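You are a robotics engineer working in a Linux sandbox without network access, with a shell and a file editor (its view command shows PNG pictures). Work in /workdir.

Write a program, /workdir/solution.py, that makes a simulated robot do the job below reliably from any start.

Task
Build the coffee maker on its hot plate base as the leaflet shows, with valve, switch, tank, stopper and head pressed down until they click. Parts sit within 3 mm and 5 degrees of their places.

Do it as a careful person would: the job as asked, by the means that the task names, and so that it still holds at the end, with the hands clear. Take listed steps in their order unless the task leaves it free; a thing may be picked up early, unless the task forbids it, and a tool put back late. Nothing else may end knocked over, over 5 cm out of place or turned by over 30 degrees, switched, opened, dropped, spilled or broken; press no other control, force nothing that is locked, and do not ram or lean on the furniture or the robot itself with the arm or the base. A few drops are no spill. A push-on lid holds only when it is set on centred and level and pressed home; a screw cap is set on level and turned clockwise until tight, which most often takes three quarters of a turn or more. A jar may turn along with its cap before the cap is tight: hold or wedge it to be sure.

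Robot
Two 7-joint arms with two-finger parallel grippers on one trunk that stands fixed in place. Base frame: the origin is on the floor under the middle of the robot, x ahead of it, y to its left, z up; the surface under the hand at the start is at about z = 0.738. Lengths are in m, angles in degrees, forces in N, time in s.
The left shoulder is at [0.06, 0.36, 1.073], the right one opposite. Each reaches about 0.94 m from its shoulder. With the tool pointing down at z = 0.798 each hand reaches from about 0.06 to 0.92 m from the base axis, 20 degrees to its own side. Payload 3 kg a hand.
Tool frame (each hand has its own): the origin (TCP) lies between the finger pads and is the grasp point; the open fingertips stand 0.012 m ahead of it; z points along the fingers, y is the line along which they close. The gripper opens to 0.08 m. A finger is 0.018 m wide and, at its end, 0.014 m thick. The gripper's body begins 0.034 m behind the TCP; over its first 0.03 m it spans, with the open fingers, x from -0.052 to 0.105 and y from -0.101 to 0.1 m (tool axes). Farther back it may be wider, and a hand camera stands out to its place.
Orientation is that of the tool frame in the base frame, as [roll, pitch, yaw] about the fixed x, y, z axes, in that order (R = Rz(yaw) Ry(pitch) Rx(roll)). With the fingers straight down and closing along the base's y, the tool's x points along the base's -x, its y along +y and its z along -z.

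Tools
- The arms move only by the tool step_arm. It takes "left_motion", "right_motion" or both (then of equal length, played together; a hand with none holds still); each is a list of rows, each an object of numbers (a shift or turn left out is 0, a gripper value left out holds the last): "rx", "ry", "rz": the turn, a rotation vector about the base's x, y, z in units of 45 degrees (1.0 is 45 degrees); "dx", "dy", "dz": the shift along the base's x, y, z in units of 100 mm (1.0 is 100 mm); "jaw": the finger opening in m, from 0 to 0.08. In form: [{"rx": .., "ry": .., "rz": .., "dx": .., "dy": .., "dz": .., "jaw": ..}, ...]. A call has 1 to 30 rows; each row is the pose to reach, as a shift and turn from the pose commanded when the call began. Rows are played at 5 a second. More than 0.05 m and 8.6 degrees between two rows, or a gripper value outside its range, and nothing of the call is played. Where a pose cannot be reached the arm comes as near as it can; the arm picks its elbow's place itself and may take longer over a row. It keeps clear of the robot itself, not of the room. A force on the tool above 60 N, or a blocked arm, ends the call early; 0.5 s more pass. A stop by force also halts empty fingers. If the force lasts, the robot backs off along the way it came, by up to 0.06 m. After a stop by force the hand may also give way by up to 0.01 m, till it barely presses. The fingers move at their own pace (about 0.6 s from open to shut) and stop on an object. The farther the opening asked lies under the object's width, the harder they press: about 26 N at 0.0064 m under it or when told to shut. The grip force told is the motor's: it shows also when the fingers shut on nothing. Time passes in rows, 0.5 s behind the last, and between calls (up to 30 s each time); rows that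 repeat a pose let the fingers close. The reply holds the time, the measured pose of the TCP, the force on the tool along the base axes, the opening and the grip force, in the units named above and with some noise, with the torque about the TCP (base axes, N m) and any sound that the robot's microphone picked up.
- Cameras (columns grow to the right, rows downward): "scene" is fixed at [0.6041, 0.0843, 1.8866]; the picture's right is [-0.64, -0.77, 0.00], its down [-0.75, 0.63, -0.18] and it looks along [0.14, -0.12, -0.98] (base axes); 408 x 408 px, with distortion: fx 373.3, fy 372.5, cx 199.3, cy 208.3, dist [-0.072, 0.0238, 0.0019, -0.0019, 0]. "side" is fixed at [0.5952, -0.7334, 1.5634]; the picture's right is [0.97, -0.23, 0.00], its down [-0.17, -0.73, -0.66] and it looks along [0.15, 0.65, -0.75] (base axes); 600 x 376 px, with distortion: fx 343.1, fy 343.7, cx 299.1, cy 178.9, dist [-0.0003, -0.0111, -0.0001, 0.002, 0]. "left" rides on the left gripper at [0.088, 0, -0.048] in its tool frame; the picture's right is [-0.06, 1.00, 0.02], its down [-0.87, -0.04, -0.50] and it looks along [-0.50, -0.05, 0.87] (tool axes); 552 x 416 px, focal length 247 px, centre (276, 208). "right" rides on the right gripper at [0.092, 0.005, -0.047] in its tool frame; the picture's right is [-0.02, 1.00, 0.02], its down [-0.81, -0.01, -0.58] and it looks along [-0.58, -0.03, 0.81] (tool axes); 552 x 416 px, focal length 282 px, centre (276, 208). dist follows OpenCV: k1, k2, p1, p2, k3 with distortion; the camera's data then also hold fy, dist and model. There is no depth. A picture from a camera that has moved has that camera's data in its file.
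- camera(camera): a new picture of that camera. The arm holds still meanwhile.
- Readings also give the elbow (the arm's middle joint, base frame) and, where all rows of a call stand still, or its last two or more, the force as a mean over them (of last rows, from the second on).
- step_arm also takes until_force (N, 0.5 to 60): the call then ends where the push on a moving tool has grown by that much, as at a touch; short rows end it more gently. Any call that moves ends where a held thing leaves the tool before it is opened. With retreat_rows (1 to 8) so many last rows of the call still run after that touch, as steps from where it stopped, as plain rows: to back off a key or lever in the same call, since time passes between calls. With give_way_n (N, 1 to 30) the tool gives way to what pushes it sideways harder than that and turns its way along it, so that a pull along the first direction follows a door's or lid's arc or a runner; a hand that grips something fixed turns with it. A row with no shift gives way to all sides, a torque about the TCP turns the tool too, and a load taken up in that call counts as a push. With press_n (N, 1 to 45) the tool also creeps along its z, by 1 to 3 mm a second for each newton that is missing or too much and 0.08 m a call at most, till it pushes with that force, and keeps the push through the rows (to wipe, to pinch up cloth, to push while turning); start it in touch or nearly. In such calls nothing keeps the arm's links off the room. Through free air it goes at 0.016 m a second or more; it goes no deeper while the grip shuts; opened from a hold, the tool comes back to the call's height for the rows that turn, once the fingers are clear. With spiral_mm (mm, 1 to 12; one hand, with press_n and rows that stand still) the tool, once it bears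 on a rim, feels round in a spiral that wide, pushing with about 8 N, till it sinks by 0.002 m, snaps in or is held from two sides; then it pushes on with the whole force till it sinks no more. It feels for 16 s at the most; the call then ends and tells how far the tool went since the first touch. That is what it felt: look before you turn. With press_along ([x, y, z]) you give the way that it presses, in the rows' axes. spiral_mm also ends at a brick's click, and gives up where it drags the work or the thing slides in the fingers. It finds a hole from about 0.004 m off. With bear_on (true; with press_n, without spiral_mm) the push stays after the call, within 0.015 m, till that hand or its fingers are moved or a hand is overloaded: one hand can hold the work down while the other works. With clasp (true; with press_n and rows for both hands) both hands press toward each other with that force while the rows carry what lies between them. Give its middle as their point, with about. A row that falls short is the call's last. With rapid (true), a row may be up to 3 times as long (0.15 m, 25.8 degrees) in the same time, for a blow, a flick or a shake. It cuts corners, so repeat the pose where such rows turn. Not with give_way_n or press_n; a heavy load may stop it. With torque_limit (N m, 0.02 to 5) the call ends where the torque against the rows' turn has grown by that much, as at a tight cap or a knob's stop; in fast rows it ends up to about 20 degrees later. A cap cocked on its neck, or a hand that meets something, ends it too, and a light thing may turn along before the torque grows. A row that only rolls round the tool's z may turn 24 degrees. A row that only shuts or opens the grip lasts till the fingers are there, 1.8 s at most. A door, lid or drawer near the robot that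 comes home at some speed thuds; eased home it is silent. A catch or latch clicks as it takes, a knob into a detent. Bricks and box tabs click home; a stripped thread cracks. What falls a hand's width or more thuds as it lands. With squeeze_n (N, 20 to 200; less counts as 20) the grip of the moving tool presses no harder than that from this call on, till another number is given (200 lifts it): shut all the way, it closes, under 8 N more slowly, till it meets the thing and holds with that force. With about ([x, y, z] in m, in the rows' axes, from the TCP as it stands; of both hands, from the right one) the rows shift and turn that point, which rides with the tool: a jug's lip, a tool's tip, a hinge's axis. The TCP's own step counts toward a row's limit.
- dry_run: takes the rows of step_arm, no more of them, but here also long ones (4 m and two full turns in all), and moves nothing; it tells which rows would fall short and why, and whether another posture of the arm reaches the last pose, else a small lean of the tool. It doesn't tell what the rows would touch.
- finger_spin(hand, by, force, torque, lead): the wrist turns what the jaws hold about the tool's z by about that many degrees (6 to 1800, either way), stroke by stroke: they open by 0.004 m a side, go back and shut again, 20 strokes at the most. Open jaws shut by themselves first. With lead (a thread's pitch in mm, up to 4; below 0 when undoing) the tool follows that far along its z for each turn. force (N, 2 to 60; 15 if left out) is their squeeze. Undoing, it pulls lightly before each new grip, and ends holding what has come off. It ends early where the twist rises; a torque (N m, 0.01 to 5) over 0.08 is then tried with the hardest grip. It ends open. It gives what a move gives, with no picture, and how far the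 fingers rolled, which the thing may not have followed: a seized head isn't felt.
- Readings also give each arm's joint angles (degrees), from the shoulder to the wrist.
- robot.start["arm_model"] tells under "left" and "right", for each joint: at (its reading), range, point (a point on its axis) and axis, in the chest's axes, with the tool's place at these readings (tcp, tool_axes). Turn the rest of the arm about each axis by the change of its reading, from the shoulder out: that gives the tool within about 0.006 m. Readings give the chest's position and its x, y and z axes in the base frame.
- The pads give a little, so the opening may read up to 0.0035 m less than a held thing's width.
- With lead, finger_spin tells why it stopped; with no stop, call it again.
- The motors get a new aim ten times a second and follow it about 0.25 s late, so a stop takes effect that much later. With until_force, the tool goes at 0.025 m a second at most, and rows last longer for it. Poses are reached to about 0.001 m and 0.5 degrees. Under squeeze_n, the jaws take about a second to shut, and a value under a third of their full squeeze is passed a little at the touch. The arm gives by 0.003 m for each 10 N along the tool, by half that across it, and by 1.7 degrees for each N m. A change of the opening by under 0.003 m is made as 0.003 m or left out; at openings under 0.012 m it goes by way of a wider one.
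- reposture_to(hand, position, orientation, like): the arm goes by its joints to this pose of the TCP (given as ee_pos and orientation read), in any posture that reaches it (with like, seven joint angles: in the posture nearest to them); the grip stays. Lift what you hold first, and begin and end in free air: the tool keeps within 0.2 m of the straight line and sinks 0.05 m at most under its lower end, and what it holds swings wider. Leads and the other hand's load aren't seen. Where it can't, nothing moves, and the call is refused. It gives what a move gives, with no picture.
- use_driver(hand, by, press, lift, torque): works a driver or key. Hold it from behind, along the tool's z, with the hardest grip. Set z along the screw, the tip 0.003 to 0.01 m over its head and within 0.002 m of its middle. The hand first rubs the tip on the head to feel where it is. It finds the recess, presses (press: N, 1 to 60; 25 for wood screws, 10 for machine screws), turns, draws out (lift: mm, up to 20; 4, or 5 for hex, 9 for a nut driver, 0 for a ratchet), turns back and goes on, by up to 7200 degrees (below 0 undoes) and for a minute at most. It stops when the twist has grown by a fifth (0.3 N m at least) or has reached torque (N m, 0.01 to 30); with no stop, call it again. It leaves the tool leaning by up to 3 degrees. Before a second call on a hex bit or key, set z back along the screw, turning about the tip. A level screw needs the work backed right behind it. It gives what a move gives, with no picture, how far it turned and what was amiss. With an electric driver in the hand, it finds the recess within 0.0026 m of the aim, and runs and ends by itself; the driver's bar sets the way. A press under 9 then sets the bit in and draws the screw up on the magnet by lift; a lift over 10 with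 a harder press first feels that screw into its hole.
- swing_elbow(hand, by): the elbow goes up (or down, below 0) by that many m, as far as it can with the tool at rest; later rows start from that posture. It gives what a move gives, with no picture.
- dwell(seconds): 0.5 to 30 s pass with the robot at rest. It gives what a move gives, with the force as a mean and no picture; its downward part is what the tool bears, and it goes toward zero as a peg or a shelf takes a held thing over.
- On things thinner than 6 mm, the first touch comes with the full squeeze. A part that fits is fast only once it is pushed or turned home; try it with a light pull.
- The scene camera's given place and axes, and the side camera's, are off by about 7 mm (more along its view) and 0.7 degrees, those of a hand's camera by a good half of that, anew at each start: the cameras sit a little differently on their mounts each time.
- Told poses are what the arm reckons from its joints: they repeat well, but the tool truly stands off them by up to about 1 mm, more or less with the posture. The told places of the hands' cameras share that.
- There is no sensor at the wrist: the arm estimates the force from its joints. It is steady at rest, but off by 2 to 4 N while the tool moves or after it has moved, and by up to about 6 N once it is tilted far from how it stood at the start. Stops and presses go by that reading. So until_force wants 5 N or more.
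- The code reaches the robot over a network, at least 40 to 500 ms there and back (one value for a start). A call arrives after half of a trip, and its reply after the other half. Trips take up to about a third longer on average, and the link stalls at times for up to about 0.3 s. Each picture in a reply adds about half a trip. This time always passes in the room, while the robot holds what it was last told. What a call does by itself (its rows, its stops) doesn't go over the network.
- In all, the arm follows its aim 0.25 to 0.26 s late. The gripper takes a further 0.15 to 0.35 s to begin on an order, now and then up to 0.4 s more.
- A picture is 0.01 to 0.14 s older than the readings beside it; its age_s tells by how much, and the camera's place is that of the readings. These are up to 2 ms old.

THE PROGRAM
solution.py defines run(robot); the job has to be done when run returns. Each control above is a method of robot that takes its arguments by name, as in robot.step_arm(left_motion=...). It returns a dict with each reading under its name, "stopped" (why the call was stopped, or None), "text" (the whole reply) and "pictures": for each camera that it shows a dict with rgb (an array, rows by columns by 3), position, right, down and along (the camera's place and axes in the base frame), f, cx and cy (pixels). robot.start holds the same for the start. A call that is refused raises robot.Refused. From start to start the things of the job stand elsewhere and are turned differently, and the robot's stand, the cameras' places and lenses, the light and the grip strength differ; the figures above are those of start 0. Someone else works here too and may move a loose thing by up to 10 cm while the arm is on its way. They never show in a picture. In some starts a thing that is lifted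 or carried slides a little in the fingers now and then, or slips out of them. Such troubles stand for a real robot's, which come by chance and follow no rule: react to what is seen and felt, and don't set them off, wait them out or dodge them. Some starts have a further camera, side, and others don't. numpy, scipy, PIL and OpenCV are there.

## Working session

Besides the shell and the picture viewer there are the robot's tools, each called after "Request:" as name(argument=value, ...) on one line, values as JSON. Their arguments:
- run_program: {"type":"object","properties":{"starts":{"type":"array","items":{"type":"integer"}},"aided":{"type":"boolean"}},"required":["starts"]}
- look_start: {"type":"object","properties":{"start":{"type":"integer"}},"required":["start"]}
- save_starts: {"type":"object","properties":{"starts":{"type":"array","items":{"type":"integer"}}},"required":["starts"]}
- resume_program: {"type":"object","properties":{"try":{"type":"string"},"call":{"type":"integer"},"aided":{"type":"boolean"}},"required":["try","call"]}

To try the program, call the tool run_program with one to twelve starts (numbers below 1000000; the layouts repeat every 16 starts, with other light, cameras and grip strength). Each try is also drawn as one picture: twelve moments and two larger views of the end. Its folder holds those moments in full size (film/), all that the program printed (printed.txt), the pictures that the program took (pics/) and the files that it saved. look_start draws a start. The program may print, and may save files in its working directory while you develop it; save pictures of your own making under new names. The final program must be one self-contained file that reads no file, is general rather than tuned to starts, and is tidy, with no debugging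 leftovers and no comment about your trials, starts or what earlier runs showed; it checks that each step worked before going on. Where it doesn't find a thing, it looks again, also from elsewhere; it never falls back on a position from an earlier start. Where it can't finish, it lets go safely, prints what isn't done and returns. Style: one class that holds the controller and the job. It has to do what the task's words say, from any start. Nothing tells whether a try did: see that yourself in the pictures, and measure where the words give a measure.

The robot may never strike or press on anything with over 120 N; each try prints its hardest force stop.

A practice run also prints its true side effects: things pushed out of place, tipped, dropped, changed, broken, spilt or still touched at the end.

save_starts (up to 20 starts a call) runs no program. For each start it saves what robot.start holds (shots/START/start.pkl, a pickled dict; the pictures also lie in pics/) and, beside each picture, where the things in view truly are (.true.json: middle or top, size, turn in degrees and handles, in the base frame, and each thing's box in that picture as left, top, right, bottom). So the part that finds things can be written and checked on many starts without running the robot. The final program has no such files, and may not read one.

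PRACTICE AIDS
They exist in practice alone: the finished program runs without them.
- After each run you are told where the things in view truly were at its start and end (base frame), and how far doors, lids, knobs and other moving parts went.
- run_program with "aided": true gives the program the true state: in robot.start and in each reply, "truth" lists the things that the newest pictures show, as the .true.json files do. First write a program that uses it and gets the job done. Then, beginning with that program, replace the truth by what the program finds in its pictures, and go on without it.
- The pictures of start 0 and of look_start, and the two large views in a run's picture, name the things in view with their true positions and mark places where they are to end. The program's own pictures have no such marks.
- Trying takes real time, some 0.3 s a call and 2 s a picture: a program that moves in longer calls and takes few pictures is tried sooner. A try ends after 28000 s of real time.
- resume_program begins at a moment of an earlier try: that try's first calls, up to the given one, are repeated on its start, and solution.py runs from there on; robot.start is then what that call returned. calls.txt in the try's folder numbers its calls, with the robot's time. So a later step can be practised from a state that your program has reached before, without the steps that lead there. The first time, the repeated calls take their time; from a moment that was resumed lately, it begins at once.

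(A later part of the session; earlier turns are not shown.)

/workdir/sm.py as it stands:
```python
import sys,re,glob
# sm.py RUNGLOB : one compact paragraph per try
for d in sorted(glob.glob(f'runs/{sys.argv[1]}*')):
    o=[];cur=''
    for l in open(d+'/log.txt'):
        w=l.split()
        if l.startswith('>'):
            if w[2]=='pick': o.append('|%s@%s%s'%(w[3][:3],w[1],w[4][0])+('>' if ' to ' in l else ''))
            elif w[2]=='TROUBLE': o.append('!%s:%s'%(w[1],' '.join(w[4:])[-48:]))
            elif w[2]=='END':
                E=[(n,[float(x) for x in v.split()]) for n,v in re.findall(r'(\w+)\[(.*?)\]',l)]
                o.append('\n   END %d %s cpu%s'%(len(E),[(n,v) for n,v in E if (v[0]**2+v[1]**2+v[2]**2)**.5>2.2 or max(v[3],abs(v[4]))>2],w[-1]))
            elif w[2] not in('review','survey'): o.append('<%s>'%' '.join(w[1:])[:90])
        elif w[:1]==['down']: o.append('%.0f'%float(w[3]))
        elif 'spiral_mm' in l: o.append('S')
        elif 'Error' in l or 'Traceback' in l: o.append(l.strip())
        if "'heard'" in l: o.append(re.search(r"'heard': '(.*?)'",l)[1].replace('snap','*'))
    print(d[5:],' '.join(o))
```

```bash
cd /workdir; cat src/a_shapes.py src/a2_consts.py
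```

```text
"""Builds the coffee maker on its hot plate base with two arms and their hand cameras.

Every part is a small model of coloured solids.  The models are searched for and fitted to the
edges in the pictures, and they also serve to plan grasps that are in reach and touch nothing else.
Inside the program lengths are in mm and angles in degrees; a pose is a 4 x 4 matrix.
"""
from itertools import product
from types import SimpleNamespace as Record

import cv2
import numpy as np
from numpy.linalg import inv
from scipy.ndimage import binary_fill_holes
from scipy.spatial import ConvexHull, KDTree
from scipy.spatial.transform import Rotation

COLOURS = {
    'table': (125, 142, 130), 'unknown': (0, 0, 0), 'black': (42, 42, 42), 'hole': (8, 8, 8),
    'grey': (68, 70, 76), 'copper': (172, 85, 45), 'red': (170, 25, 35), 'blue': (35, 100, 185),
    'cream': (185, 185, 165), 'white': (195, 195, 190), 'yellow': (110, 85, 5),
    'steel': (125, 142, 130), 'silver': (130, 132, 135), 'clear': (119, 138, 150),
    'gap': (85, 92, 85), 'navy': (20, 55, 135),
}

# How the main colours look against the table: log brightness, red / green, blue / green; and their spread.
TINTS = {
    'black': ((-1.0, 0.05, 0.035), (0.68, 0.09, 0.06)), 'grey': ((-0.58, 0.06, 0.065), (0.4, 0.05, 0.045)),
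    'copper': ((-0.29, 0.57, -0.24), (0.32, 0.24, 0.27)), 'red': ((-0.5, 0.98, 0), (0.4, 0.4, 0.35)),
    'cream': ((0.22, 0.11, -0.01), (0.38, 0.05, 0.06)), 'white': ((0.35, 0.09, 0.025), (0.27, 0.055, 0.055)),
    'yellow': ((-0.82, 0.28, -0.62), (0.48, 0.19, 0.3)), 'clear': ((-0.18, -0.045, 0.115), (0.36, 0.065, 0.065)),
    'blue': ((-0.13, -0.18, 0.36), (0.3, 0.2, 0.19)), 'navy': ((-0.7, -0.45, 0.65), (0.45, 0.28, 0.28)),
    'paper': ((0, 0.11, 0.02), (1.2, 0.06, 0.06)), 'table': ((0, 0, 0), (0.35, 0.035, 0.035)),
}

# Solids are ('box', colour, x range, y range, z range[, corner radius]),
# ('frame', colour, x range, y range, z range, wall) and ('lathe', colour, (x, y), [(r, z), ...]).
# The machine's x runs from the tank to the hot plate; the first solid has the part's main colour.
SHAPES = {
    'base': [
        ('box', 'black', (-105.3, 105.3), (-73.2, 73.2), (0, 32.6), 8.3),
        ('frame', 'black', (-102.7, -31.6), (-63.8, 63.8), (32.6, 39.7), 2.3),
        ('lathe', 'black', (39.2, 0), [(49.3, 32.6), (49.3, 37.2), (44.7, 37.2), (44.7, 32.6)]),
        ('lathe', 'grey', (39.2, 0), [(0, 35.9), (44.7, 35.9)]),
        ('lathe', 'copper', (-67.3, 0), [(5.1, 33.1), (8.3, 33.1)]),
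        ('lathe', 'hole', (-67.3, 0), [(0, 33.1), (5.1, 33.1)]),
        ('lathe', 'copper', (-67.3, -35.2), [(6.8, 33.1), (9.5, 33.1)]),
        ('lathe', 'hole', (-67.3, -35.2), [(0, 33.1), (6.8, 33.1)]),
        ('box', 'hole', (73.4, 94.2), (-63.3, -48.1), (30, 32.7)),
    ],
    'switch': [
        ('box', 'red', (-9.3, 9.3), (-6.2, 6.2), (19.3, 26.1), 3),
        ('box', 'red', (-7.7, 7.7), (-4.8, 4.8), (26.1, 27.8)),
        ('box', 'black', (-11.6, 11.6), (-8.7, 8.7), (15.8, 19.3)),
        ('box', 'black', (-9.6, 9.6), (-6.6, 6.6), (0, 15.8)),
    ],
    'valve': [
        ('lathe', 'blue', (0, 0), [(0, 0), (5.7, 0), (5.7, 13.4), (7.1, 13.4), (7.1, 30.2), (5.1, 33), (0, 33)]),
    ],
    'tube': [
        ('lathe', 'copper', (0, 0), [(0, 0), (4.8, 0), (4.8, 201), (0, 201)]),
    ],
    'tank': [
        ('frame', 'clear', (-32.1, 32.1), (-60.4, 60.4), (0, 155.8), 2.3),
        ('box', 'clear', (-32.1, 32.1), (-60.4, 60.4), (0, 2.2)),
        ('lathe', 'gap', (0, 0), [(0, 2.4), (6.4, 2.4)]),
        ('lathe', 'gap', (0, -35.2), [(0, 2.4), (8.4, 2.4)]),
        *[('box', 'white', (-19.5, 19.5), (-60.7, -60), (z, z + 10.4)) for z in (33.2, 60.6, 87.9, 115.3)],
    ],
    'jug': [
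        ('lathe', 'black', (0, 0), [(37.9, 79.5), (37.9, 92.4), (34, 92.4), (34, 79.4)]),
        ('box', 'black', (36.1, 79.5), (-7.9, 7.9), (78.7, 90.3)),
        ('box', 'black', (70.5, 83.9), (-8.8, 8.8), (25, 87.3), 4.7),
        ('lathe', 'steel', (0, 0), [(0, 0), (44, 0), (44, 60), (37.9, 79.5)]),
        ('lathe', 'silver', (0, 0), [(0, 2), (42, 2), (42, 60), (36, 79.5)]),
    ],
    'stopper': [
        ('lathe', 'black', (0, 0), [(0, 0), (31.8, 0), (31.8, 7.2), (38.1, 7.2), (38.1, 9.4), (35.7, 10.9), (0, 10.9)]),
        ('lathe', 'grey', (0, 0), [(11, 10.9), (11, 22.5), (0, 22.5)]),
    ],
    'head': [
        ('frame', 'black', (-99.1, 99.1), (-62.5, 62.5), (7.5, 46.3), 2.2),
        ('frame', 'black', (-96, -38), (-57, 57), (0, 10.8), 3.5),
        ('frame', 'black', (-97, 97), (-59.5, 59.5), (7.5, 10.8), 8),
        ('frame', 'black', (-18, 98), (-59, 59), (7.5, 10.8), 11.5),
        ('box', 'black', (-42.5, -17), (-58, 58), (7.5, 10.8)),
        ('lathe', 'black', (40.5, 0), [(49.2, 7.5), (49.2, 0), (45.9, 0), (45.9, 10.8), (57.5, 10.8)]),
        ('box', 'black', (-26.5, -20), (-10.7, 10.7), (10.8, 30.5)),
        ('box', 'black', (-26.5, -20), (-10.7, -7.5), (30.5, 40)),
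        ('box', 'black', (-26.5, -20), (7.5, 10.7), (30.5, 40)),
        ('box', 'steel', (-94, 94), (-62.9, -62), (17.3, 38.5)),
        ('box', 'black', (-8, 6), (-49, -35), (7.5, 10.8)),
        ('box', 'black', (-8, 6), (35, 49), (7.5, 10.8)),
        ('box', 'black', (76, 90), (-49, -35), (7.5, 10.8)),
        ('box', 'black', (76, 90), (35, 49), (7.5, 10.8)),
    ],
    'cone': [
        ('lathe', 'grey', (0, 0), [(0, 0), (24.2, 0), (45.3, 31.8), (45.3, 42.4), (51.6, 42.4), (51.6, 45.6),
                                   (45.3, 45.6), (45.3, 56.1), (42, 56.1), (42, 31), (21.5, 2.5), (0, 2.5)]),
    ],
    'mesh': [
        ('lathe', 'yellow', (0, 0), [(21.9, 2), (40.5, 31.4), (40.5, 47.6)]),
        ('lathe', 'yellow', (0, 0), [(36.9, 47.6), (36.9, 28.7), (19.9, 2.5)]),
        ('lathe', 'black', (0, 0), [(40.5, 47.6), (40.5, 52.5), (36.9, 52.5), (36.9, 47.6)]),
        ('lathe', 'black', (0, 0), [(0, 0), (21.9, 0), (21.9, 2), (19.9, 2.5), (0, 2.5)]),
        ('box', 'black', (-37.6, 37.6), (-3.8, 3.8), (40.3, 52.5)),
    ],
    'arm': [
        ('box', 'white', (-52, 45), (-6.8, 6.8), (4.5, 12.6)),
        ('lathe', 'white', (-56, 0), [(0, 0), (8.7, 0), (8.7, 13.9), (7.2, 15), (0, 15)]),
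        ('lathe', 'white', (50.7, 0), [(0, 0), (10.5, 0), (13.6, 2.8), (13.6, 12.8), (11.4, 15), (0, 15)]),
    ],
    'cover': [
        ('box', 'black', (-99.3, 99.3), (-62.4, 62.4), (6.9, 9.5), 3.5),
        ('box', 'black', (-95.3, 95.3), (-59, 59), (0, 6.9), 3.8),
        ('box', 'unknown', (-28, 28), (-6.2, 6.2), (9.5, 25.3), 4),
        ('box', 'silver', (-28, 28), (-6.2, 6.2), (25.3, 25.6), 4),
    ],
    'valve stand': [('box', 'cream', (-29, 29), (-19, 19), (0, 15.8))],
    'tube stand': [('box', 'cream', (-29, 29), (-19, 19), (0, 43.8))],
    'finger': [
        ('box', 'unknown', (-10.5, 10.5), (-1, 15.5), (-11, 11.5)),
        ('box', 'unknown', (-11.5, 11.5), (4, 22), (-20, -9)),
        ('box', 'unknown', (-12.5, 12.5), (6, 28), (-45, -18)),
    ],
    'palm': [
        ('box', 'unknown', (-22, 22), (-102, 102), (-50, -34)),
        ('box', 'unknown', (-32, 32), (-104, 104), (-125, -50)),
        ('box', 'unknown', (-53, -20), (-20, 20), (-90, -43)),
        ('box', 'unknown', (66, 114), (-22, 22), (-90, -42)),
        ('box', 'unknown', (20, 80), (-14, 14), (-108, -66)),
        ('box', 'unknown', (-60, 60), (-60, 60), (-260, -108)),
    ],
}

# The parts in the leaflet's order.  Each sits on another one, at a place in that one's frame, and is
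# guided over the last `entry` mm of its way down; the last `lip` mm are a close fit.
# A grip is (x, y, lowest height of the fingers, turn of the closing line from the part's y, width,
# greatest lean of the hand, cost); a ROUGH one serves only to shift the part on the table.
# A part that clicks has a `push`: (height, turn, opening) for the fingertips to press on it.
ROUGH = 50
RIM = [(np.cos(a), np.sin(a), np.degrees(a) - 90) for a in np.radians([45, 70, 95, 120, 145, 215, 240, 265, 290, 315])]
PARTS = {
    'switch': Record(on='base', at=(84.1, -55.8, 17.4), entry=15.4, round=False, lip=15.4, push=(27.8, 0, 0),
                     grips=[(0, 0, 19.8, 0, 12.4, 10, 0), (0, 0, 19.8, 90, 18.6, 10, 1),
                            (0, 0, 6, 0, 17.4, 0, ROUGH), (0, 0, 6, 90, 23.2, 0, ROUGH)]),
    'valve': Record(on='base', at=(-67.3, -35.2, 17.8), entry=15.5, round=True, lip=15.5, push=(33.3, 0, 0),
                    grips=[(0, 0, 17, 0, 14, 20, 0), (0, 0, 8, 0, 14, 0, ROUGH), (5.5, 0, 17, 0, 14, 10, ROUGH)]),
    'tube': Record(on='base', at=(-67.3, 0, 17.7), entry=15.5, round=True, lip=15.5, push=None,
                   grips=[(0, 0, 165, 0, 9.6, 60, 0), (0, 0, 120, 0, 9.6, 0, 0)] + [(0, 0, z, 0, 9.6, 0, ROUGH) for z in (4, 35, 80, 197)]),
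    'tank': Record(on='base', at=(-67.3, 0, 33.1), entry=186, round=False, lip=6.8, push=(155.8, 90, 52),
                   grips=[(0, y, z, 90, 64.2, 40, abs(y) / 30 + (z - 132) / 8)
                          for y in (0, -30, 30, -38, 38) for z in (132, 140)]
                   + [(0, y, 134, 0, 2.3, 40, ROUGH) for y in (-59.3, 59.3)]),
    'jug': Record(on='base', at=(39.3, 0, 36.2), entry=4, round=False, lip=0, push=None,
                  grips=[(52, 0, 71, 0, 15.8, 40, 0), (77, 0, 42, 0, 17.8, 60, ROUGH)]
                  + [(35.7 * x, 35.7 * y, 80.5, a, 4.7, 35, 4) for x, y, a in RIM]),
    'stopper': Record(on='jug', at=(0, 0, 85.6), entry=7.2, round=True, lip=7, push=(22.5, 0, 0),
                      grips=[(0, 0, 11.6, 0, 22, 30, 0)]),
    'head': Record(on='tank', at=(66.1, 0, 147.9), entry=8, round=False, lip=8, push=(46.3, 0, 0),
                   grips=[(-23.3, 0, 12.5, 90, 6.5, 40, 0), (-23.3, 0, 20, 90, 6.5, 40, 2)]
                   + [(x, y, 24, 90, 2.2, 45, ROUGH) for x in (-98, 98) for y in (-25, 0, 25)]
                   + [(0, y, 24, 0, 2.2, 40, ROUGH) for y in (-61.4, 61.4)]),
    'cone': Record(on='head', at=(40.5, 0, -30.6), entry=42, round=True, lip=0, push=None,
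                   grips=[(0, 43.5, 46.3, 0, 3.1, 40, 0)]),
    'mesh': Record(on='cone', at=(0, 0, 3.9), entry=53, round=False, lip=0, push=None,
                   grips=[(0, 0, 37, 0, 7.6, 40, 0)]
                   + [(38.7 * x, 38.7 * y, 38, a, 3.6, 40, ROUGH) for x, y, a in RIM if abs(y) > 0.8]),
    'arm': Record(on='head', at=(-10.4, 0, 27.7), entry=10.2, round=False, lip=0, push=None,
                  grips=[(-32, 0, 1.5, 0, 12.6, 30, 0), (8, 0, 1.5, 0, 12.6, 40, ROUGH)]),
    'cover': Record(on='head', at=(0, 0, 40.1), entry=6.3, round=False, lip=6.3, push=None,
                    grips=[(0, 0, 10.5, 0, 11.8, 30, 0)]),
}
LOOSE_FIT = 'jug', 'stopper', 'cone', 'mesh', 'arm'
TWOFOLD = 'switch', 'mesh', 'cover'  # these look the same after half a turn
ON_TUBE = {'tank': 0, 'arm': -56}  # where along its x a part goes over the tube
SOCKET_TO_SADDLE = 44
# Some parts are dabbed down till they slip in: how far apart the points are, and how deep that is.
DABS = {'valve': (1.0, 3), 'tank': (2.2, 4), 'arm': (1.8, 4)}
SEARCH_ORDER = ['cover', 'tank', 'stopper', 'cone', 'mesh', 'tube', 'valve', 'switch', 'arm', 'head', 'jug']

# Where the right hand goes to look over the bench: x, y, z, twist and lean.  The left one mirrors it.
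SURVEY = [(680, -220, 1050, -70, 0), (600, -340, 1080, 0, 15), (620, -80, 1030, 0, 10),
          (700, -140, 1030, 90, 0), (700, -60, 1030, 175, -20), (760, -340, 1060, 175, -25)]

TABLE, UNKNOWN = 0, 1
OPPONENT = np.array([[0.3, 0.45, 0.25], [1.0, -1.0, 0.0], [-0.6, -0.6, 1.2]])
PALETTE = np.array(list(COLOURS.values())) @ OPPONENT.T
BLOOM = 0.22  # pixels by which a bright area spreads over a dark one
VIEW_DOUBT = [0.6, 0.25, 0.25]  # by how much the hand's height and tilt may be off in a view
# How far a part may be off in the fingers, along and about the tool's axes.
FIRM, SLID, SWUNG = (0.4, 0.3, 0.4, 0.3, 0.4, 0.3), (3, 0.3, 5, 0.3, 0.4, 0.3), (2, 0.3, 4, 1.5, 5, 1.5)
PICTURE_SPOTS = (0, 0), (-0.4, 0), (0.4, 0), (0, -0.35)  # where in a picture a thing is well seen
TABLE_HEIGHT = 738.0  # roughly, till it is measured
CELL = 3.0  # of the grid on which things are searched for
BENCH = (500, 1020), (-620, 740)
BACK_OF_BENCH = (760, 1200), (-700, 780)
BASE_TOP = 32.8
STAND_FLOOR = 2.8  # how high over the table a part stands in its stand
FOUND, SURE = 0.45, 0.55  # shares of a thing's edges that have to be seen
CHAMFER = 2.5  # a part that is this deep in a close fit has found it
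ENGAGED = 0.65  # and it stays there once no more than this share of the fit is left
LYING = 12  # a part that is tilted more has fallen over
LEVEL = 0.02  # the fingers never point higher than this
TRIES = 10
SOFT_GRIP, FULL_GRIP = 20, 200  # N; the jaws close softly while they square a part up
SIDES = {'left': 1, 'right': -1}
DOWN = np.diag([-1.0, 1.0, -1.0, 1.0])
UP = np.array([0.0, 0.0, 1.0])
TIP = 11.3  # from the TCP to the fingertips
BLADE = 10.5, 15.5  # half the extent of the shut fingertips along the tool's x and y
PUSH_LEANS = (0, 0), (0, -15), (0, 15), (0, -30), (-15, 0), (15, 0)
PAD_EDGES = [((8.05, 9.94, -3.4), (8.05, 9.94, 6.6)), ((-7.4, 8.56, -4.95), (6.6, 8.56, -4.95)),
             ((-8.95, 1.5, -4.93), (-8.95, 6.5, -4.93)), ((8.05, 7, 10.85), (8.05, 0.5, 10.85))]
UPPER_ARM, FOREARM, FOREARM_BEND, WRIST_OFFSET, HAND_LENGTH = 326.6, 392.7, 12.1, 88.0, 207.0
REST_JOINTS = [0, -20, 0, 135, 0, 65, 0]


class CoffeeMakerJob:
    def __init__(self, robot):
        self.robot = robot
        self.reply = robot.start
        chest = np.asarray(robot.start['chest position'])
        self.shoulders = {hand: 1000 * (chest + robot.start['arm_model'][hand]['point'][0]) for hand in SIDES}
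        self.mounts = {hand: np.eye(4) for hand in SIDES}
        self.aims = {hand: self.tool(hand) for hand in SIDES}
        self.brackets = {}
        self.table = TABLE_HEIGHT
        self.poses = {}
        self.backdrop = np.zeros((1, 3))
        self.built = ['base']
        self.lost = {}
        self.failed_grips = []
        self.room = None
        self.held = None
        self.clicked = False
        self.set_scale(1.0)
```

```bash
cd /workdir && cat src/b_vision.py
```

```text
    # ------------------------------------------------------------------ geometry

    @staticmethod
    def shift(x=0.0, y=0.0, z=0.0):
        pose = np.eye(4)
        pose[:3, 3] = x, y, z
        return pose

    @staticmethod
    def turn(x=0.0, y=0.0, z=0.0):
        pose = np.eye(4)
        pose[:3, :3] = cv2.Rodrigues(np.radians([x, y, z]).astype(float))[0]
        return pose

    @staticmethod
    def apply(pose, points):
        return np.asarray(points, float) @ pose[:3, :3].T + pose[:3, 3]

    @staticmethod
    def rotation(pose):
        return Rotation.from_matrix(pose[:3, :3]).as_rotvec(degrees=True)

    @staticmethod
    def yaw(pose):
        return np.degrees(np.arctan2(pose[1, 0], pose[0, 0]))

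    @staticmethod
    def tilt(pose):
        return np.degrees(np.arccos(np.clip(pose[2, 2], -1, 1)))

    @staticmethod
    def unit(vectors):
        return vectors / (np.linalg.norm(vectors, axis=-1, keepdims=True) + 1e-12)

    # ------------------------------------------------------------------ models

    @staticmethod
    def primitives(solids):
        """Splits solids into boxes (colour, low, high) and cone bands (colour, x, y, r0, z0, r1, z1)."""
        boxes, bands = [], []
        for kind, colour, *size in solids:
            colour = list(COLOURS).index(colour)
            if kind == 'lathe':
                bands += [(colour, *size[0], *a, *b) for a, b in zip(size[1], size[1][1:])]
                continue
            (x0, x1), (y0, y1), (z0, z1) = size[:3]
            w = size[3] if len(size) > 3 else 0
            spans = [(x0, x1, y0, y1)]
            if kind == 'frame':
                spans = [(x0, x1, y0, y0 + w), (x0, x1, y1 - w, y1),
                         (x0, x0 + w, y0 + w, y1 - w), (x1 - w, x1, y0 + w, y1 - w)]
            elif w:
                spans = [(x0, x1, y0 + w, y1 - w), (x0 + w, x1 - w, y0, y1)]
                for x, y in product((x0 + w, x1 - w), (y0 + w, y1 - w)):
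                    bands += [(colour, x, y, w, z0, w, z1), (colour, x, y, w, z1, 0, z1)]
            boxes += [(colour, a, c, z0, b, d, z1) for a, b, c, d in spans]
        return np.array(boxes, float).reshape(-1, 7), np.array(bands, float).reshape(-1, 7)

    @staticmethod
    def spread(length, gap):
        """Fractions that divide a length into pieces of about the given size."""
        count = max(1, int(length / gap + 0.537))
        return (np.arange(count) + 0.5) / count

    def build_model(self, solids, scale=1.0):
        """A model holds its primitives, samples along their edges and a cloud on their surface."""
        boxes, bands = self.primitives(solids)
        boxes[:, 1:] *= scale
        bands[:, 1:] *= scale
        edges, cloud = [], []
        for index, (colour, *corners) in enumerate(boxes):
            low, high = np.reshape(corners, (2, 3))
            for axis, pick in product(range(3), product((0, 1), repeat=2)):
                along = self.spread(high[axis] - low[axis], 1.0)
                at = np.tile(np.insert(np.array(pick, float), axis, 0), (len(along), 1))
                at[:, axis] = along
                edges.append(np.c_[low + at * (high - low), np.tile([*np.eye(3)[axis], index], (len(at), 1))])
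            grid = np.array(list(product(*[np.linspace(0, 1, int(s / 5) + 2) for s in high - low])))
            grid = grid[((grid == 0) | (grid == 1)).any(1)]
            cloud.append(np.c_[low + grid * (high - low), np.full(len(grid), colour)])
        for index, (colour, x, y, r0, z0, r1, z1) in enumerate(bands, len(boxes)):
            for r, z in ((r0, z0), (r1, z1)):
                a = 2 * np.pi * self.spread(2 * np.pi * r, 1.0)
                edges.append(np.c_[x + r * np.cos(a), y + r * np.sin(a), z + 0 * a,
                                   -np.sin(a), np.cos(a), 0 * a, index + 0 * a])
            for r, z in np.linspace((r0, z0), (r1, z1), int(np.hypot(r1 - r0, z1 - z0) / 5) + 2):
                a = 2 * np.pi * self.spread(2 * np.pi * r, 4.0)
                cloud.append(np.c_[x + r * np.cos(a), y + r * np.sin(a), z + 0 * a, colour + 0 * a])
        cloud = np.vstack(cloud)
        low, high = cloud[:, :3].min(0), cloud[:, :3].max(0)
        return Record(boxes=boxes, bands=bands, edges=np.vstack(edges), cloud=cloud[:, :3], low=low, high=high,
                      colours=np.r_[boxes[:, 0], bands[:, 0]].astype(int), main=solids[0][1],
                      body=cloud[cloud[:, 3] == list(COLOURS).index(solids[0][1]), :3],
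                      centre=(low + high) / 2, radius=np.linalg.norm(high - low) / 2)

    def set_scale(self, scale):
        self.scale = scale
        self.models = {name: self.build_model(solids, 1.0 if name in ('finger', 'palm') else scale)
                       for name, solids in SHAPES.items()}

    @staticmethod
    def hit_boxes(low, high, origin, rays):
        """The distance along each ray to each box; infinite where it misses."""
        near, far = -np.inf, np.inf
        for axis in range(3):
            slope = 1 / (rays[:, axis, None] + 1e-12)
            a, b = (low[:, axis] - origin[axis]) * slope, (high[:, axis] - origin[axis]) * slope
            near, far = np.maximum(near, np.minimum(a, b)), np.minimum(far, np.maximum(a, b))
        return np.where((near <= far) & (far > 0), near, np.inf)

    @staticmethod
    def hit_bands(bands, origin, rays):
        _, x, y, r0, z0, r1, z1 = bands.T
        dx, dy, dz = rays.T[:, :, None]
        ox, oy, oz = origin[0] - x, origin[1] - y, origin[2]
        flat = np.abs(z1 - z0) < 0.01
        slope = np.where(flat, 0, r1 - r0) / np.where(flat, 1, z1 - z0)
        radius = r0 + slope * (oz - z0)
        a = dx * dx + dy * dy - (slope * dz) ** 2 + 1e-12
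        b = ox * dx + oy * dy - radius * slope * dz
        square = b * b - a * (ox * ox + oy * oy - radius ** 2)
        root = np.sqrt(np.maximum(square, 0))
        t = (z0 - oz) / (dz + 1e-12)
        r = np.hypot(ox + t * dx, oy + t * dy)
        best = np.where(flat & (t > 0) & ((r - r0) * (r - r1) <= 0), t, np.inf)
        for t in ((-b - root) / a, (-b + root) / a):
            z = oz + t * dz
            best = np.where(~flat & (square > 0) & (t > 0) & (t < best) & ((z - z0) * (z - z1) <= 0), t, best)
        return best

    def cast(self, things, origin, rays):
        """For each ray the colour that it meets, and which primitive of the first thing (else -1)."""
        depth = np.where(rays[:, 2] < 0, (self.table - 1 - origin[2]) / (rays[:, 2] - 1e-12), np.inf)
        colour = np.where(depth < 3000, TABLE, UNKNOWN)
        depth = np.full(len(rays), np.inf)
        primitive = np.full(len(rays), -1)
        for number, (name, pose) in enumerate(things):
            model = self.models[name]
            start, local = (origin - pose[:3, 3]) @ pose[:3, :3], rays @ pose[:3, :3]
            near = np.flatnonzero(self.hit_boxes(model.low[None] - 1, model.high[None] + 1, start, local)[:, 0] < depth)
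            if not len(near):
                continue
            hits = np.c_[self.hit_boxes(model.boxes[:, 1:4], model.boxes[:, 4:], start, local[near]),
                         self.hit_bands(model.bands, start, local[near])]
            first, distance = hits.argmin(1), hits.min(1)
            closer = distance < depth[near]
            near, first = near[closer], first[closer]
            depth[near], colour[near] = distance[closer], model.colours[first]
            primitive[near] = first if number == 0 else -1
        return colour, primitive

    def edge_samples(self, model, eye):
        """The model's fixed edges and the outlines of its round faces as seen from a point."""
        samples = [model.edges]
        for index, (_, x, y, r0, z0, r1, z1) in enumerate(model.bands, len(model.boxes)):
            if abs(z1 - z0) < 1:
                continue
            cosine = (r0 + (r1 - r0) / (z1 - z0) * (eye[2] - z0)) / (np.hypot(eye[0] - x, eye[1] - y) + 1e-9)
            for side in (-1, 1) if abs(cosine) < 1 else ():
                a = np.arctan2(eye[1] - y, eye[0] - x) + side * np.arccos(cosine)
                p, q = (np.array([x + r * np.cos(a), y + r * np.sin(a), z]) for r, z in ((r0, z0), (r1, z1)))
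                along = self.spread(np.linalg.norm(q - p), 1.0)[:, None]
                samples.append(np.c_[p + along * (q - p), np.tile([*self.unit(q - p), index], (len(along), 1))])
        return np.vstack(samples)

    # ------------------------------------------------------------------ pictures

    def make_view(self, camera, data):
        told = self.shift(*np.asarray(data['position']) * 1000)
        told[:3, :3] = Rotation.from_matrix(np.array([data['right'], data['down'], data['along']]).T).as_matrix()
        tools = {hand: self.tool(hand) for hand in SIDES}
        self.brackets.setdefault(camera, []).append(inv(told) @ tools[camera])
        tools[camera] = told @ np.median(self.brackets[camera], axis=0)
        hands = []
        for hand, tool in tools.items():
            half = self.width(hand) / 2
            hands += [('finger', tool @ self.turn(z=a) @ self.shift(y=half)) for a in (0, 180)]
            hands += [('palm', tool)] if hand != camera else []
        if self.held:
            hands.append((self.held.name, tools[self.held.hand] @ self.held.pose))
        return Record(camera=camera, told=told, f=data['f'], centre=np.array([data['cx'], data['cy']]) - 0.5,
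                      rgb=np.asarray(data['rgb'])[..., :3].astype(np.float32), hands=hands, tool=tools[camera],
                      opening=self.width(camera), tints=None)

    def eye(self, view):
        return view.told @ self.mounts[view.camera]

    def project(self, view, points):
        """Pixel positions of points, and whether they lie in the picture."""
        local = self.apply(inv(self.eye(view)), points)
        pixels = local[..., :2] / np.maximum(local[..., 2:], 1.0) * view.f + view.centre
        return pixels, (local[..., 2] > 25) & (np.abs(pixels - view.centre) < view.centre - 4).all(-1)

    def rays(self, view, pixels):
        return self.unit(np.c_[(pixels - view.centre) / view.f, np.ones(len(pixels))]) @ self.eye(view)[:3, :3].T

    @staticmethod
    def sample(image, pixels):
        pixels = np.clip(pixels, -10, 2000).astype(np.float32)
        return cv2.remap(image, pixels[..., 0], pixels[..., 1], cv2.INTER_LINEAR, borderMode=cv2.BORDER_REPLICATE)

    def expected_edges(self, view, name, poses, gap=2.5):
        """Points of a thing at which the view should show a change of colour, with normal and change."""
        model, pose, origin = self.models[name], poses[name], self.eye(view)[:3, 3]
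        samples = self.edge_samples(model, (origin - pose[:3, 3]) @ pose[:3, :3])
        distance = np.linalg.norm(self.apply(pose, model.centre) - origin)
        gap *= np.clip(model.radius / 50, 0.5, 1.6)
        ids = np.arange(0, len(samples), max(1, round(gap * distance / view.f)))
        points = self.apply(pose, samples[ids, :3])
        pixels, keep = self.project(view, points)
        tangent = self.project(view, points + samples[ids, 3:6] @ pose[:3, :3].T)[0] - pixels
        normals = self.unit(tangent)[:, ::-1] * (1, -1)
        keep &= np.linalg.norm(tangent, axis=1) > 0.2 * view.f / distance
        things = [(name, pose)] + [item for item in [*poses.items(), *view.hands] if item[0] != name]

        def sides(offset):
            probes = np.r_[pixels[keep] - offset * normals[keep], pixels[keep] + offset * normals[keep]]
            return (a.reshape(2, -1) for a in self.cast(things, origin, self.rays(view, probes)))

        colours, primitive = sides(0.2)
        change = PALETTE[colours[1]] - PALETTE[colours[0]]
        real = ((primitive == samples[ids[keep], 6]).any(0) & (colours != UNKNOWN).all(0)
                & (np.linalg.norm(change, axis=1) > 18))
        keep[keep] = real
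        clean = (next(sides(1.3)) == colours[:, real]).all(0)
        keep[keep] = clean
        return Record(ids=ids[keep], points=points[keep], normals=normals[keep], change=change[real][clean])

    def find_edges(self, view, pixels, edges, span):
        """How far along its normal each expected edge is found (pixels), and how distinct it is (0 to 1)."""
        steps = np.arange(-np.ceil(span) - 1.5, np.ceil(span) + 1.6, 0.5)
        line = pixels[:, None] + steps[:, None] * edges.normals[:, None]
        tangent = (edges.normals[:, ::-1] * (1, -1))[:, None]
        strip = sum(self.sample(view.rgb, line + k * tangent) for k in (-1.1, 0, 1.1)) / 3
        slopes = (strip[:, 4:] + strip[:, 3:-1] - strip[:, 1:-3] - strip[:, :-4]) @ OPPONENT.T
        way = self.unit(edges.change)
        # Where only the hue is expected to change, a step in brightness counts either way.
        slope = np.einsum('nsc,nc->ns', slopes, way) + 0.7 * np.abs(slopes[..., 0]) * (np.abs(way[:, :1]) < 0.12)
        before, peak, after = slope[:, :-2], slope[:, 1:-1], slope[:, 2:]
        size = np.maximum(peak, 0) / np.linalg.norm(edges.change, axis=1)[:, None]
        rating = np.where((peak >= before) & (peak > after), size, 0) * np.exp(-(steps[3:-3] / span) ** 2)
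        at = np.arange(len(pixels)), rating.argmax(1)
        bend = np.minimum(before[at] - 2 * peak[at] + after[at], -1e-6)
        offset = steps[3:-3][at[1]] + np.clip(0.25 * (before[at] - after[at]) / bend, -0.5, 0.5)
        offset += BLOOM * way[:, 0]
        distinct = np.clip(np.minimum(size[at] / 0.25, (peak[at] - 5) / 7), 0, 1)
        return offset, distinct * (rating[at] > 0)

    def match(self, view, points, edges, span):
        """Finds edges near the given points, with the pixels that they move by per mm and per change of mount."""
        offset, distinct = self.find_edges(view, self.project(view, points)[0], edges, span)
        local = self.apply(inv(self.eye(view)), points)
        pull = np.c_[edges.normals, -(edges.normals * local[:, :2]).sum(1) / local[:, 2]] * view.f / local[:, 2:]
        blur = np.hypot(0.5, 0.3 * view.f / local[:, 2])
        weight = distinct / blur ** 2 / (1 + len(points) / 12)
        return Record(offset=offset, distinct=distinct, blur=blur, weight=weight, pull=pull @ self.eye(view)[:3, :3].T,
                      mount=-np.c_[pull, np.radians(np.cross(local, pull))])

    @staticmethod
    def solve(rows, matches, span, slack, total):
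        """One robust least-squares step, and the share of the edges that agree with it."""
        rows, step = np.vstack(rows), np.zeros(len(slack))
        offsets, distinct, blur, weights = np.hstack([(m.offset, m.distinct, m.blur, m.weight) for m in matches])
        for width in (span, span / 2, span / 3):
            weighted = rows.T * (weights / (1 + ((offsets - rows @ step) / np.maximum(width, 1.5 * blur)) ** 2) ** 2)
            step = np.linalg.solve(weighted @ rows + np.diag(slack ** -2), weighted @ offsets - total / slack ** 2)
        return step, float(np.mean(distinct * (np.abs(offsets - rows @ step) < 2 * blur)))

    def fit(self, guess, views, slack, frame=None, spans=(7, 4, 2.5)):
        """Moves the guessed things as one body till their edges lie on those in the views.

        slack tells how far (mm, degrees) they may be off along and about the axes of the frame.
        The score is the share of the expected edges that is there.
        """
        first = next(iter(guess))
        frame = self.shift(*guess[first][:3, 3]) if frame is None else frame
        slack = np.r_[slack, VIEW_DOUBT * len(views)] + 1e-4
        total, poses, axes = np.zeros(len(slack)), dict(guess), frame[:3, :3]
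        score = count = 0
        for span in spans:
            scene = {**self.poses, **poses}
            sets = [(view, self.expected_edges(view, name, scene)) for view in views for name in poses]
            sets = [(view, edges) for view, edges in sets if len(edges.points)]
            count = sum(len(edges.points) for _, edges in sets)
            if count < 8:
                return Record(poses=poses, pose=poses[first], score=0.0, count=count)
            for _ in range(4):
                pivot = frame[:3, 3] + axes @ total[:3]
                matches = [self.match(view, edges.points, edges, span) for view, edges in sets]
                rows = []
                for match, (view, edges) in zip(matches, sets):
                    spin, sway = (np.radians(np.cross(edges.points - at, match.pull)) for at in (pivot, view.tool[:3, 3]))
                    doubts = [np.c_[match.pull[:, 2], sway[:, :2]] * (other is view) for other in views]
                    rows.append(np.hstack([match.pull @ axes, spin @ axes, *doubts]))
                step, score = self.solve(rows, matches, span, slack, total)
                total[:6] += step[:6]
                change = self.shift(*pivot + axes @ step[:3]) @ self.turn(*axes @ step[3:6]) @ self.shift(*-pivot)
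                poses = {name: change @ pose for name, pose in poses.items()}
                for _, edges in sets:
                    edges.points = self.apply(change, edges.points)
        return Record(poses=poses, pose=poses[first], score=score, count=count)

    def pad_edges(self, view):
        """The edges of the dark finger pads, which show how the camera sits on the hand."""
        points, normals = [], []
        for side, ends in product((1, -1), PAD_EDGES):
            line = self.apply(view.tool, (np.linspace(*ends, 5) + (0, view.opening / 2, 0)) * (1, side, 1))
            pixels = self.project(view, line)[0]
            points += list(line)
            normals += [side * self.unit(pixels[-1] - pixels[0])[::-1] * (1, -1)] * len(line)
        return Record(points=np.array(points), normals=np.array(normals), change=np.tile([-100, 0, 0], (len(points), 1)))

    def calibrate(self, views, names, spans):
        """Fits the cameras' mounts, the table's height and the parts' size, along with the parts' places."""
        slack = np.r_[np.tile([4, 4, 5, 0.4, 0.4, 0.4], 2), 8, 0.03, np.tile([5, 5, 3], len(names))]
        total, score = np.zeros(len(slack)), 0
        for span in spans:
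            rows, matches = [], []
            for view, name in product(views, [None] + names):
                edges = self.expected_edges(view, name, self.poses) if name else self.pad_edges(view)
                if not len(edges.points):
                    continue
                match = self.match(view, edges.points, edges, span)
                row = np.zeros((len(edges.points), len(slack)))
                row[:, :12] = np.hstack([match.mount * (hand == view.camera) for hand in SIDES])
                if name:
                    lever, at = edges.points - self.poses[name][:3, 3], 14 + 3 * names.index(name)
                    row[:, 12], row[:, 13] = match.pull[:, 2], (match.pull * lever).sum(1)
                    row[:, at:at + 3] = np.c_[match.pull[:, :2], np.radians(np.cross(lever, match.pull)[:, 2])]
                rows.append(row)
                matches.append(match)
            step, score = self.solve(rows, matches, span, slack, total)
            total += step
            for hand, change in zip(SIDES, step[:12].reshape(2, 6)):
                self.mounts[hand] = self.mounts[hand] @ self.shift(*change[:3]) @ self.turn(*change[3:])
            self.table += step[12]
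            self.set_scale(self.scale * (1 + step[13]))
            self.poses = {name: self.shift(z=step[12]) @ pose for name, pose in self.poses.items()}
            for name, (x, y, turn) in zip(names, step[14:].reshape(-1, 3)):
                self.poses[name] = self.shift(x, y) @ self.poses[name] @ self.turn(z=turn)
        return score
```

```bash
cd /workdir && cat src/c_search.py
```

```text
    # ------------------------------------------------------------------ searching

    def uncovered(self, view, without):
        """For a coarse grid of pixels: the rays, and whether they miss the hands and all known things."""
        rows, columns = view.rgb.shape[:2]
        pixels = np.stack(np.meshgrid(np.arange(1.5, columns, 4), np.arange(1.5, rows, 4)), -1)
        rays = self.rays(view, pixels.reshape(-1, 2))
        things = [item for item in [*self.poses.items(), *view.hands] if item[0] not in without]
        free = self.cast(things, self.eye(view)[:3, 3], rays)[0] == TABLE
        return rays.reshape(*pixels.shape[:2], 3), free.reshape(pixels.shape[:2])

    def tints(self, view):
        """The picture's colours measured against the table's, which is its commonest bright tint."""
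        if view.tints is None:
            rays, free = self.uncovered(view, ())
            origin = self.eye(view)[:3, 3]
            ground = origin + rays * (self.table - origin[2]) / np.minimum(rays[..., 2:], -1e-3)
            free = free & (np.abs(ground[..., :2] - (760, 50)) < (180, 500)).all(-1)
            colours = cv2.resize(view.rgb, free.shape[::-1], interpolation=cv2.INTER_AREA)[free] + 1
            table = np.array(COLOURS['table'], np.float32)
            if len(colours) > 50:
                colours = colours[colours[:, 1] > 0.7 * np.percentile(colours[:, 1], 75)]
                colours = colours[::1 + len(colours) // 500]
                hues = np.log(colours[:, ::2] / colours[:, 1:2])
                alike = np.linalg.norm(hues[:, None] - hues, axis=2) < 0.025
                table = np.median(colours[alike[alike.sum(1).argmax()]], axis=0)
            logs = np.log(cv2.blur(view.rgb, (3, 3)) / table * 0.85 + 0.15)
            view.tints = np.dstack([logs.mean(2), logs[..., 0] - logs[..., 1], logs[..., 2] - logs[..., 1]])
        return view.tints

    def sweep(self, views, colour, area, heights, without):
        """For each cell of level grids, how far the views agree (0 to 1) that it has the colour."""
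        (x0, x1), (y0, y1) = area
        size = int((x1 - x0) / CELL), int((y1 - y0) / CELL)
        sums = np.zeros((len(heights), size[1], size[0], 2), np.float32) + np.float32([-0.23, 0.1]) * len(views)
        mean, spread = np.float32(TINTS[colour])
        for view in views:
            likeness = np.exp(-0.5 * (((self.tints(view) - mean) / spread) ** 4).sum(2))
            free = cv2.resize(self.uncovered(view, without)[1].astype(np.float32), likeness.shape[::-1])
            votes = np.dstack([np.log(0.1 + 0.9 * likeness) * free, free])
            lens = np.array([[view.f, 0, view.centre[0]], [0, view.f, view.centre[1]], [0, 0, 1]])
            for level, z in zip(sums, heights):
                cells = np.array([[CELL, 0, x0], [0, CELL, y0], [0, 0, z], [0, 0, 1]])
                level += cv2.warpPerspective(votes, lens @ inv(self.eye(view))[:3] @ cells, size,
                                             flags=cv2.WARP_INVERSE_MAP | cv2.INTER_LINEAR)
        return np.exp(sums[..., 0] / sums[..., 1])

    def candidates(self, name, views, area, rest, turns):
        """The likeliest places, each with its likely poses: the thing's colour within it, and not around it."""
        model = self.models[name]
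        body, cloud = self.apply(rest, model.body), self.apply(rest, model.cloud)
        low, high = body[:, 2].min(), body[:, 2].max()
        heights = np.linspace(high - 1, low + 0.3 * (high - low), int(np.clip((high - low) / 40, 1, 4)))
        half = int(np.linalg.norm(cloud[:, :2], axis=1).max() / CELL) + 7
        wide = np.add(area, (-half * CELL, half * CELL))
        grids = self.sweep(views, model.main, wide, heights, (name, name + ' stand'))

        def footprint(points, turn, grow):
            image = np.zeros((2 * half + 1,) * 2, np.float32)
            cells = np.rint(self.apply(self.turn(z=turn), points) / CELL).astype(int) + half
            image[cells[:, 1], cells[:, 0]] = 1
            image = cv2.morphologyEx(image, cv2.MORPH_CLOSE, np.ones((3, 3)))
            if grow:
                image[binary_fill_holes(image)] = 1
            return cv2.dilate(image, cv2.getStructuringElement(cv2.MORPH_ELLIPSE, (2 * grow + 1,) * 2))

        scores = np.zeros((len(turns), *grids.shape[1:]), np.float32)
        for score, turn in zip(scores, turns):
            ring = footprint(body, turn, 5) - footprint(body, turn, 2)
            for grid, z in zip(grids, heights):
                inside = footprint(body[np.abs(body[:, 2] - z) < 5], turn, 0)
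                score += cv2.filter2D(grid, -1, inside / inside.sum() - ring / ring.sum()) / len(heights)
        scores = scores[:, half:-half, half:-half]
        for _ in range(12):
            _, y, x = np.unravel_index(scores.argmax(), scores.shape)
            place, tints, poses = self.shift(area[0][0] + x * CELL, area[1][0] + y * CELL), scores[:, y, x], []
            tint = tints.max()
            while tints.max() >= tint - 0.2 * abs(tint):
                turn = turns[tints.argmax()]
                poses.append(place @ self.turn(z=turn) @ rest)
                tints[np.abs((turns - turn + 180) % 360 - 180) < 15] = -9
            yield tint, poses
            scores[:, max(y - 6, 0):y + 7, max(x - 6, 0):x + 7] = -1

    def supported(self, name, pose):
        """Whether a thing at a pose rests on the base or beside it, and neither floats nor sticks in it."""
        cloud = self.apply(pose, self.models[name].cloud)
        foot = cloud[cloud[:, 2] < cloud[:, 2].min() + 2].mean(0)
        local = self.apply(inv(self.poses.get('base', np.eye(4))), foot)
        return (np.abs(local) < self.models['base'].high)[:2].all() == (foot[2] > self.table + BASE_TOP / 2)

    def search(self, name, views, area=BENCH, rest=None, rise=0, riders=None):
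        """The best fit of a thing, with those that ride on it, anywhere in an area of the table."""
        if rest is None:
            rest = self.shift(z=self.table + STAND_FLOOR * (name + ' stand' in SHAPES))
        spins = name in PARTS and PARTS[name].round and abs(rest[2, 2]) > 0.99
        best = Record(pose=None, score=0, count=0, tint=0, merit=-1)
        for tint, poses in self.candidates(name, views, area, rest, np.arange(0, 360, 360 if spins else 6)):
            if tint < (0.85 if best.score > 0.7 else 0.4) * best.tint:
                break
            for pose in poses:
                if not riders and not self.supported(name, pose):
                    continue
                guess = {name: pose, **{other: pose @ place for other, place in (riders or {}).items()}}
                fitted = self.fit(guess, views, (6, 6, rise, 0, 0, 0 if spins else 8))
                fitted.score *= min(1, fitted.count / 60)
                fitted.tint, fitted.merit = tint, fitted.score + 0.3 * tint + 0.15 * np.log(1 + fitted.count)
                best = max(best, fitted, key=lambda found: found.merit)
        return best

    def fallen_poses(self, name):
        """The ways in which a part can lie on its side; the tube may also lean on something."""
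        if name == 'tube':
            return [self.grounded(name, self.turn(y=tilt)) for tilt in range(90, 15, -7)]
        faces = ConvexHull(self.models[name].cloud - self.models[name].centre).equations
        feet = -faces[:, :3] * faces[:, 3:]
        overhang = (feet @ faces[:, :3].T + faces[:, 3]).max(1)
        ups = -faces[np.argsort(overhang)[:np.sum(overhang < 0.015 * self.models[name].radius)], :3]
        if PARTS[name].round:
            ups = np.c_[-np.hypot(*ups.T[:2]), 0 * ups[:, 1], ups[:, 2]]
        poses = []
        for up in ups[np.abs(ups[:, 2] - 0.3) < 0.6]:
            if all(pose[2, :3] @ up < 0.94 for pose in poses):
                turn = self.unit(np.cross(up, UP)) * np.degrees(np.arccos(up[2]))
                poses.append(self.grounded(name, self.turn(*turn)))
        return poses

    def search_fallen(self, name, views, area, level):
        """The best fit of a part that has come to rest in any way at a level over the table."""
        best = max((self.search(name, views, area, self.shift(z=level) @ rest, rise=2)
                    for rest in [self.shift(z=self.table), *self.fallen_poses(name)]), key=lambda found: found.merit)
        if best.score:
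            middle = best.pose @ self.shift(*self.models[name].centre)
            slack = (2, 2, 2, 4, 4, 0 if PARTS[name].round else 12)
            fine = self.fit(best.poses, views, slack, frame=middle, spans=(9, 6, 4, 2.5))
            if fine.score > best.score + 0.08 and fine.count >= 60:
                best.pose, best.merit, best.score = fine.pose, best.merit + fine.score - best.score, fine.score
            if PARTS[name].round:
                best.pose = best.pose @ self.turn(z=np.degrees(np.arctan2(best.pose[2, 1], best.pose[2, 0])))
            if abs((best.pose - self.grounded(name, best.pose))[2, 3] - level + 1) < 3.5:
                best.pose = self.shift(z=level) @ self.grounded(name, best.pose)
            best.poses = {name: best.pose}
        return best

    def patch(self, views, colour, area, close):
        """The largest patch of a colour at the table's level, as a grid."""
        mask = np.uint8(self.sweep(views, colour, area, [self.table], ())[0] > 0.3)
        for step, size in ((cv2.MORPH_CLOSE, close), (cv2.MORPH_OPEN, close + 4)):
            mask = cv2.morphologyEx(mask, step, np.ones((size, size)))
        count, labels, stats, _ = cv2.connectedComponentsWithStats(mask)
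        return labels == 1 + (stats[1:, cv2.CC_STAT_AREA].argmax() if count > 1 else 0)

    def map_bench(self, views):
        """Notes the table's extent, and the faces of the crate and of the leaflet, which leans back."""
        walls = [np.zeros((1, 3))]
        for colour, lean, top in (('paper', 0.55, 265), ('navy', 0, 135)):
            first = self.patch(views, colour, BACK_OF_BENCH, 7).argmax(1)
            foot = CELL * np.c_[first, np.arange(len(first))][first > 0] + np.min(BACK_OF_BENCH, axis=1)
            walls += [np.insert(foot + (lean * z, 0), 2, self.table + z, axis=1) for z in range(0, top, 8)]
        self.backdrop = np.vstack(walls)
        bare = cv2.erode(np.uint8(self.patch(views, 'table', BENCH, 3)), np.ones((17, 17)))
        used = [self.apply(pose, self.models[name].cloud[::9])[:, :2] for name, pose in self.poses.items()]
        self.room = ConvexHull(np.vstack(used + [CELL * np.argwhere(bare.T) + np.min(BENCH, axis=1)])).equations
```

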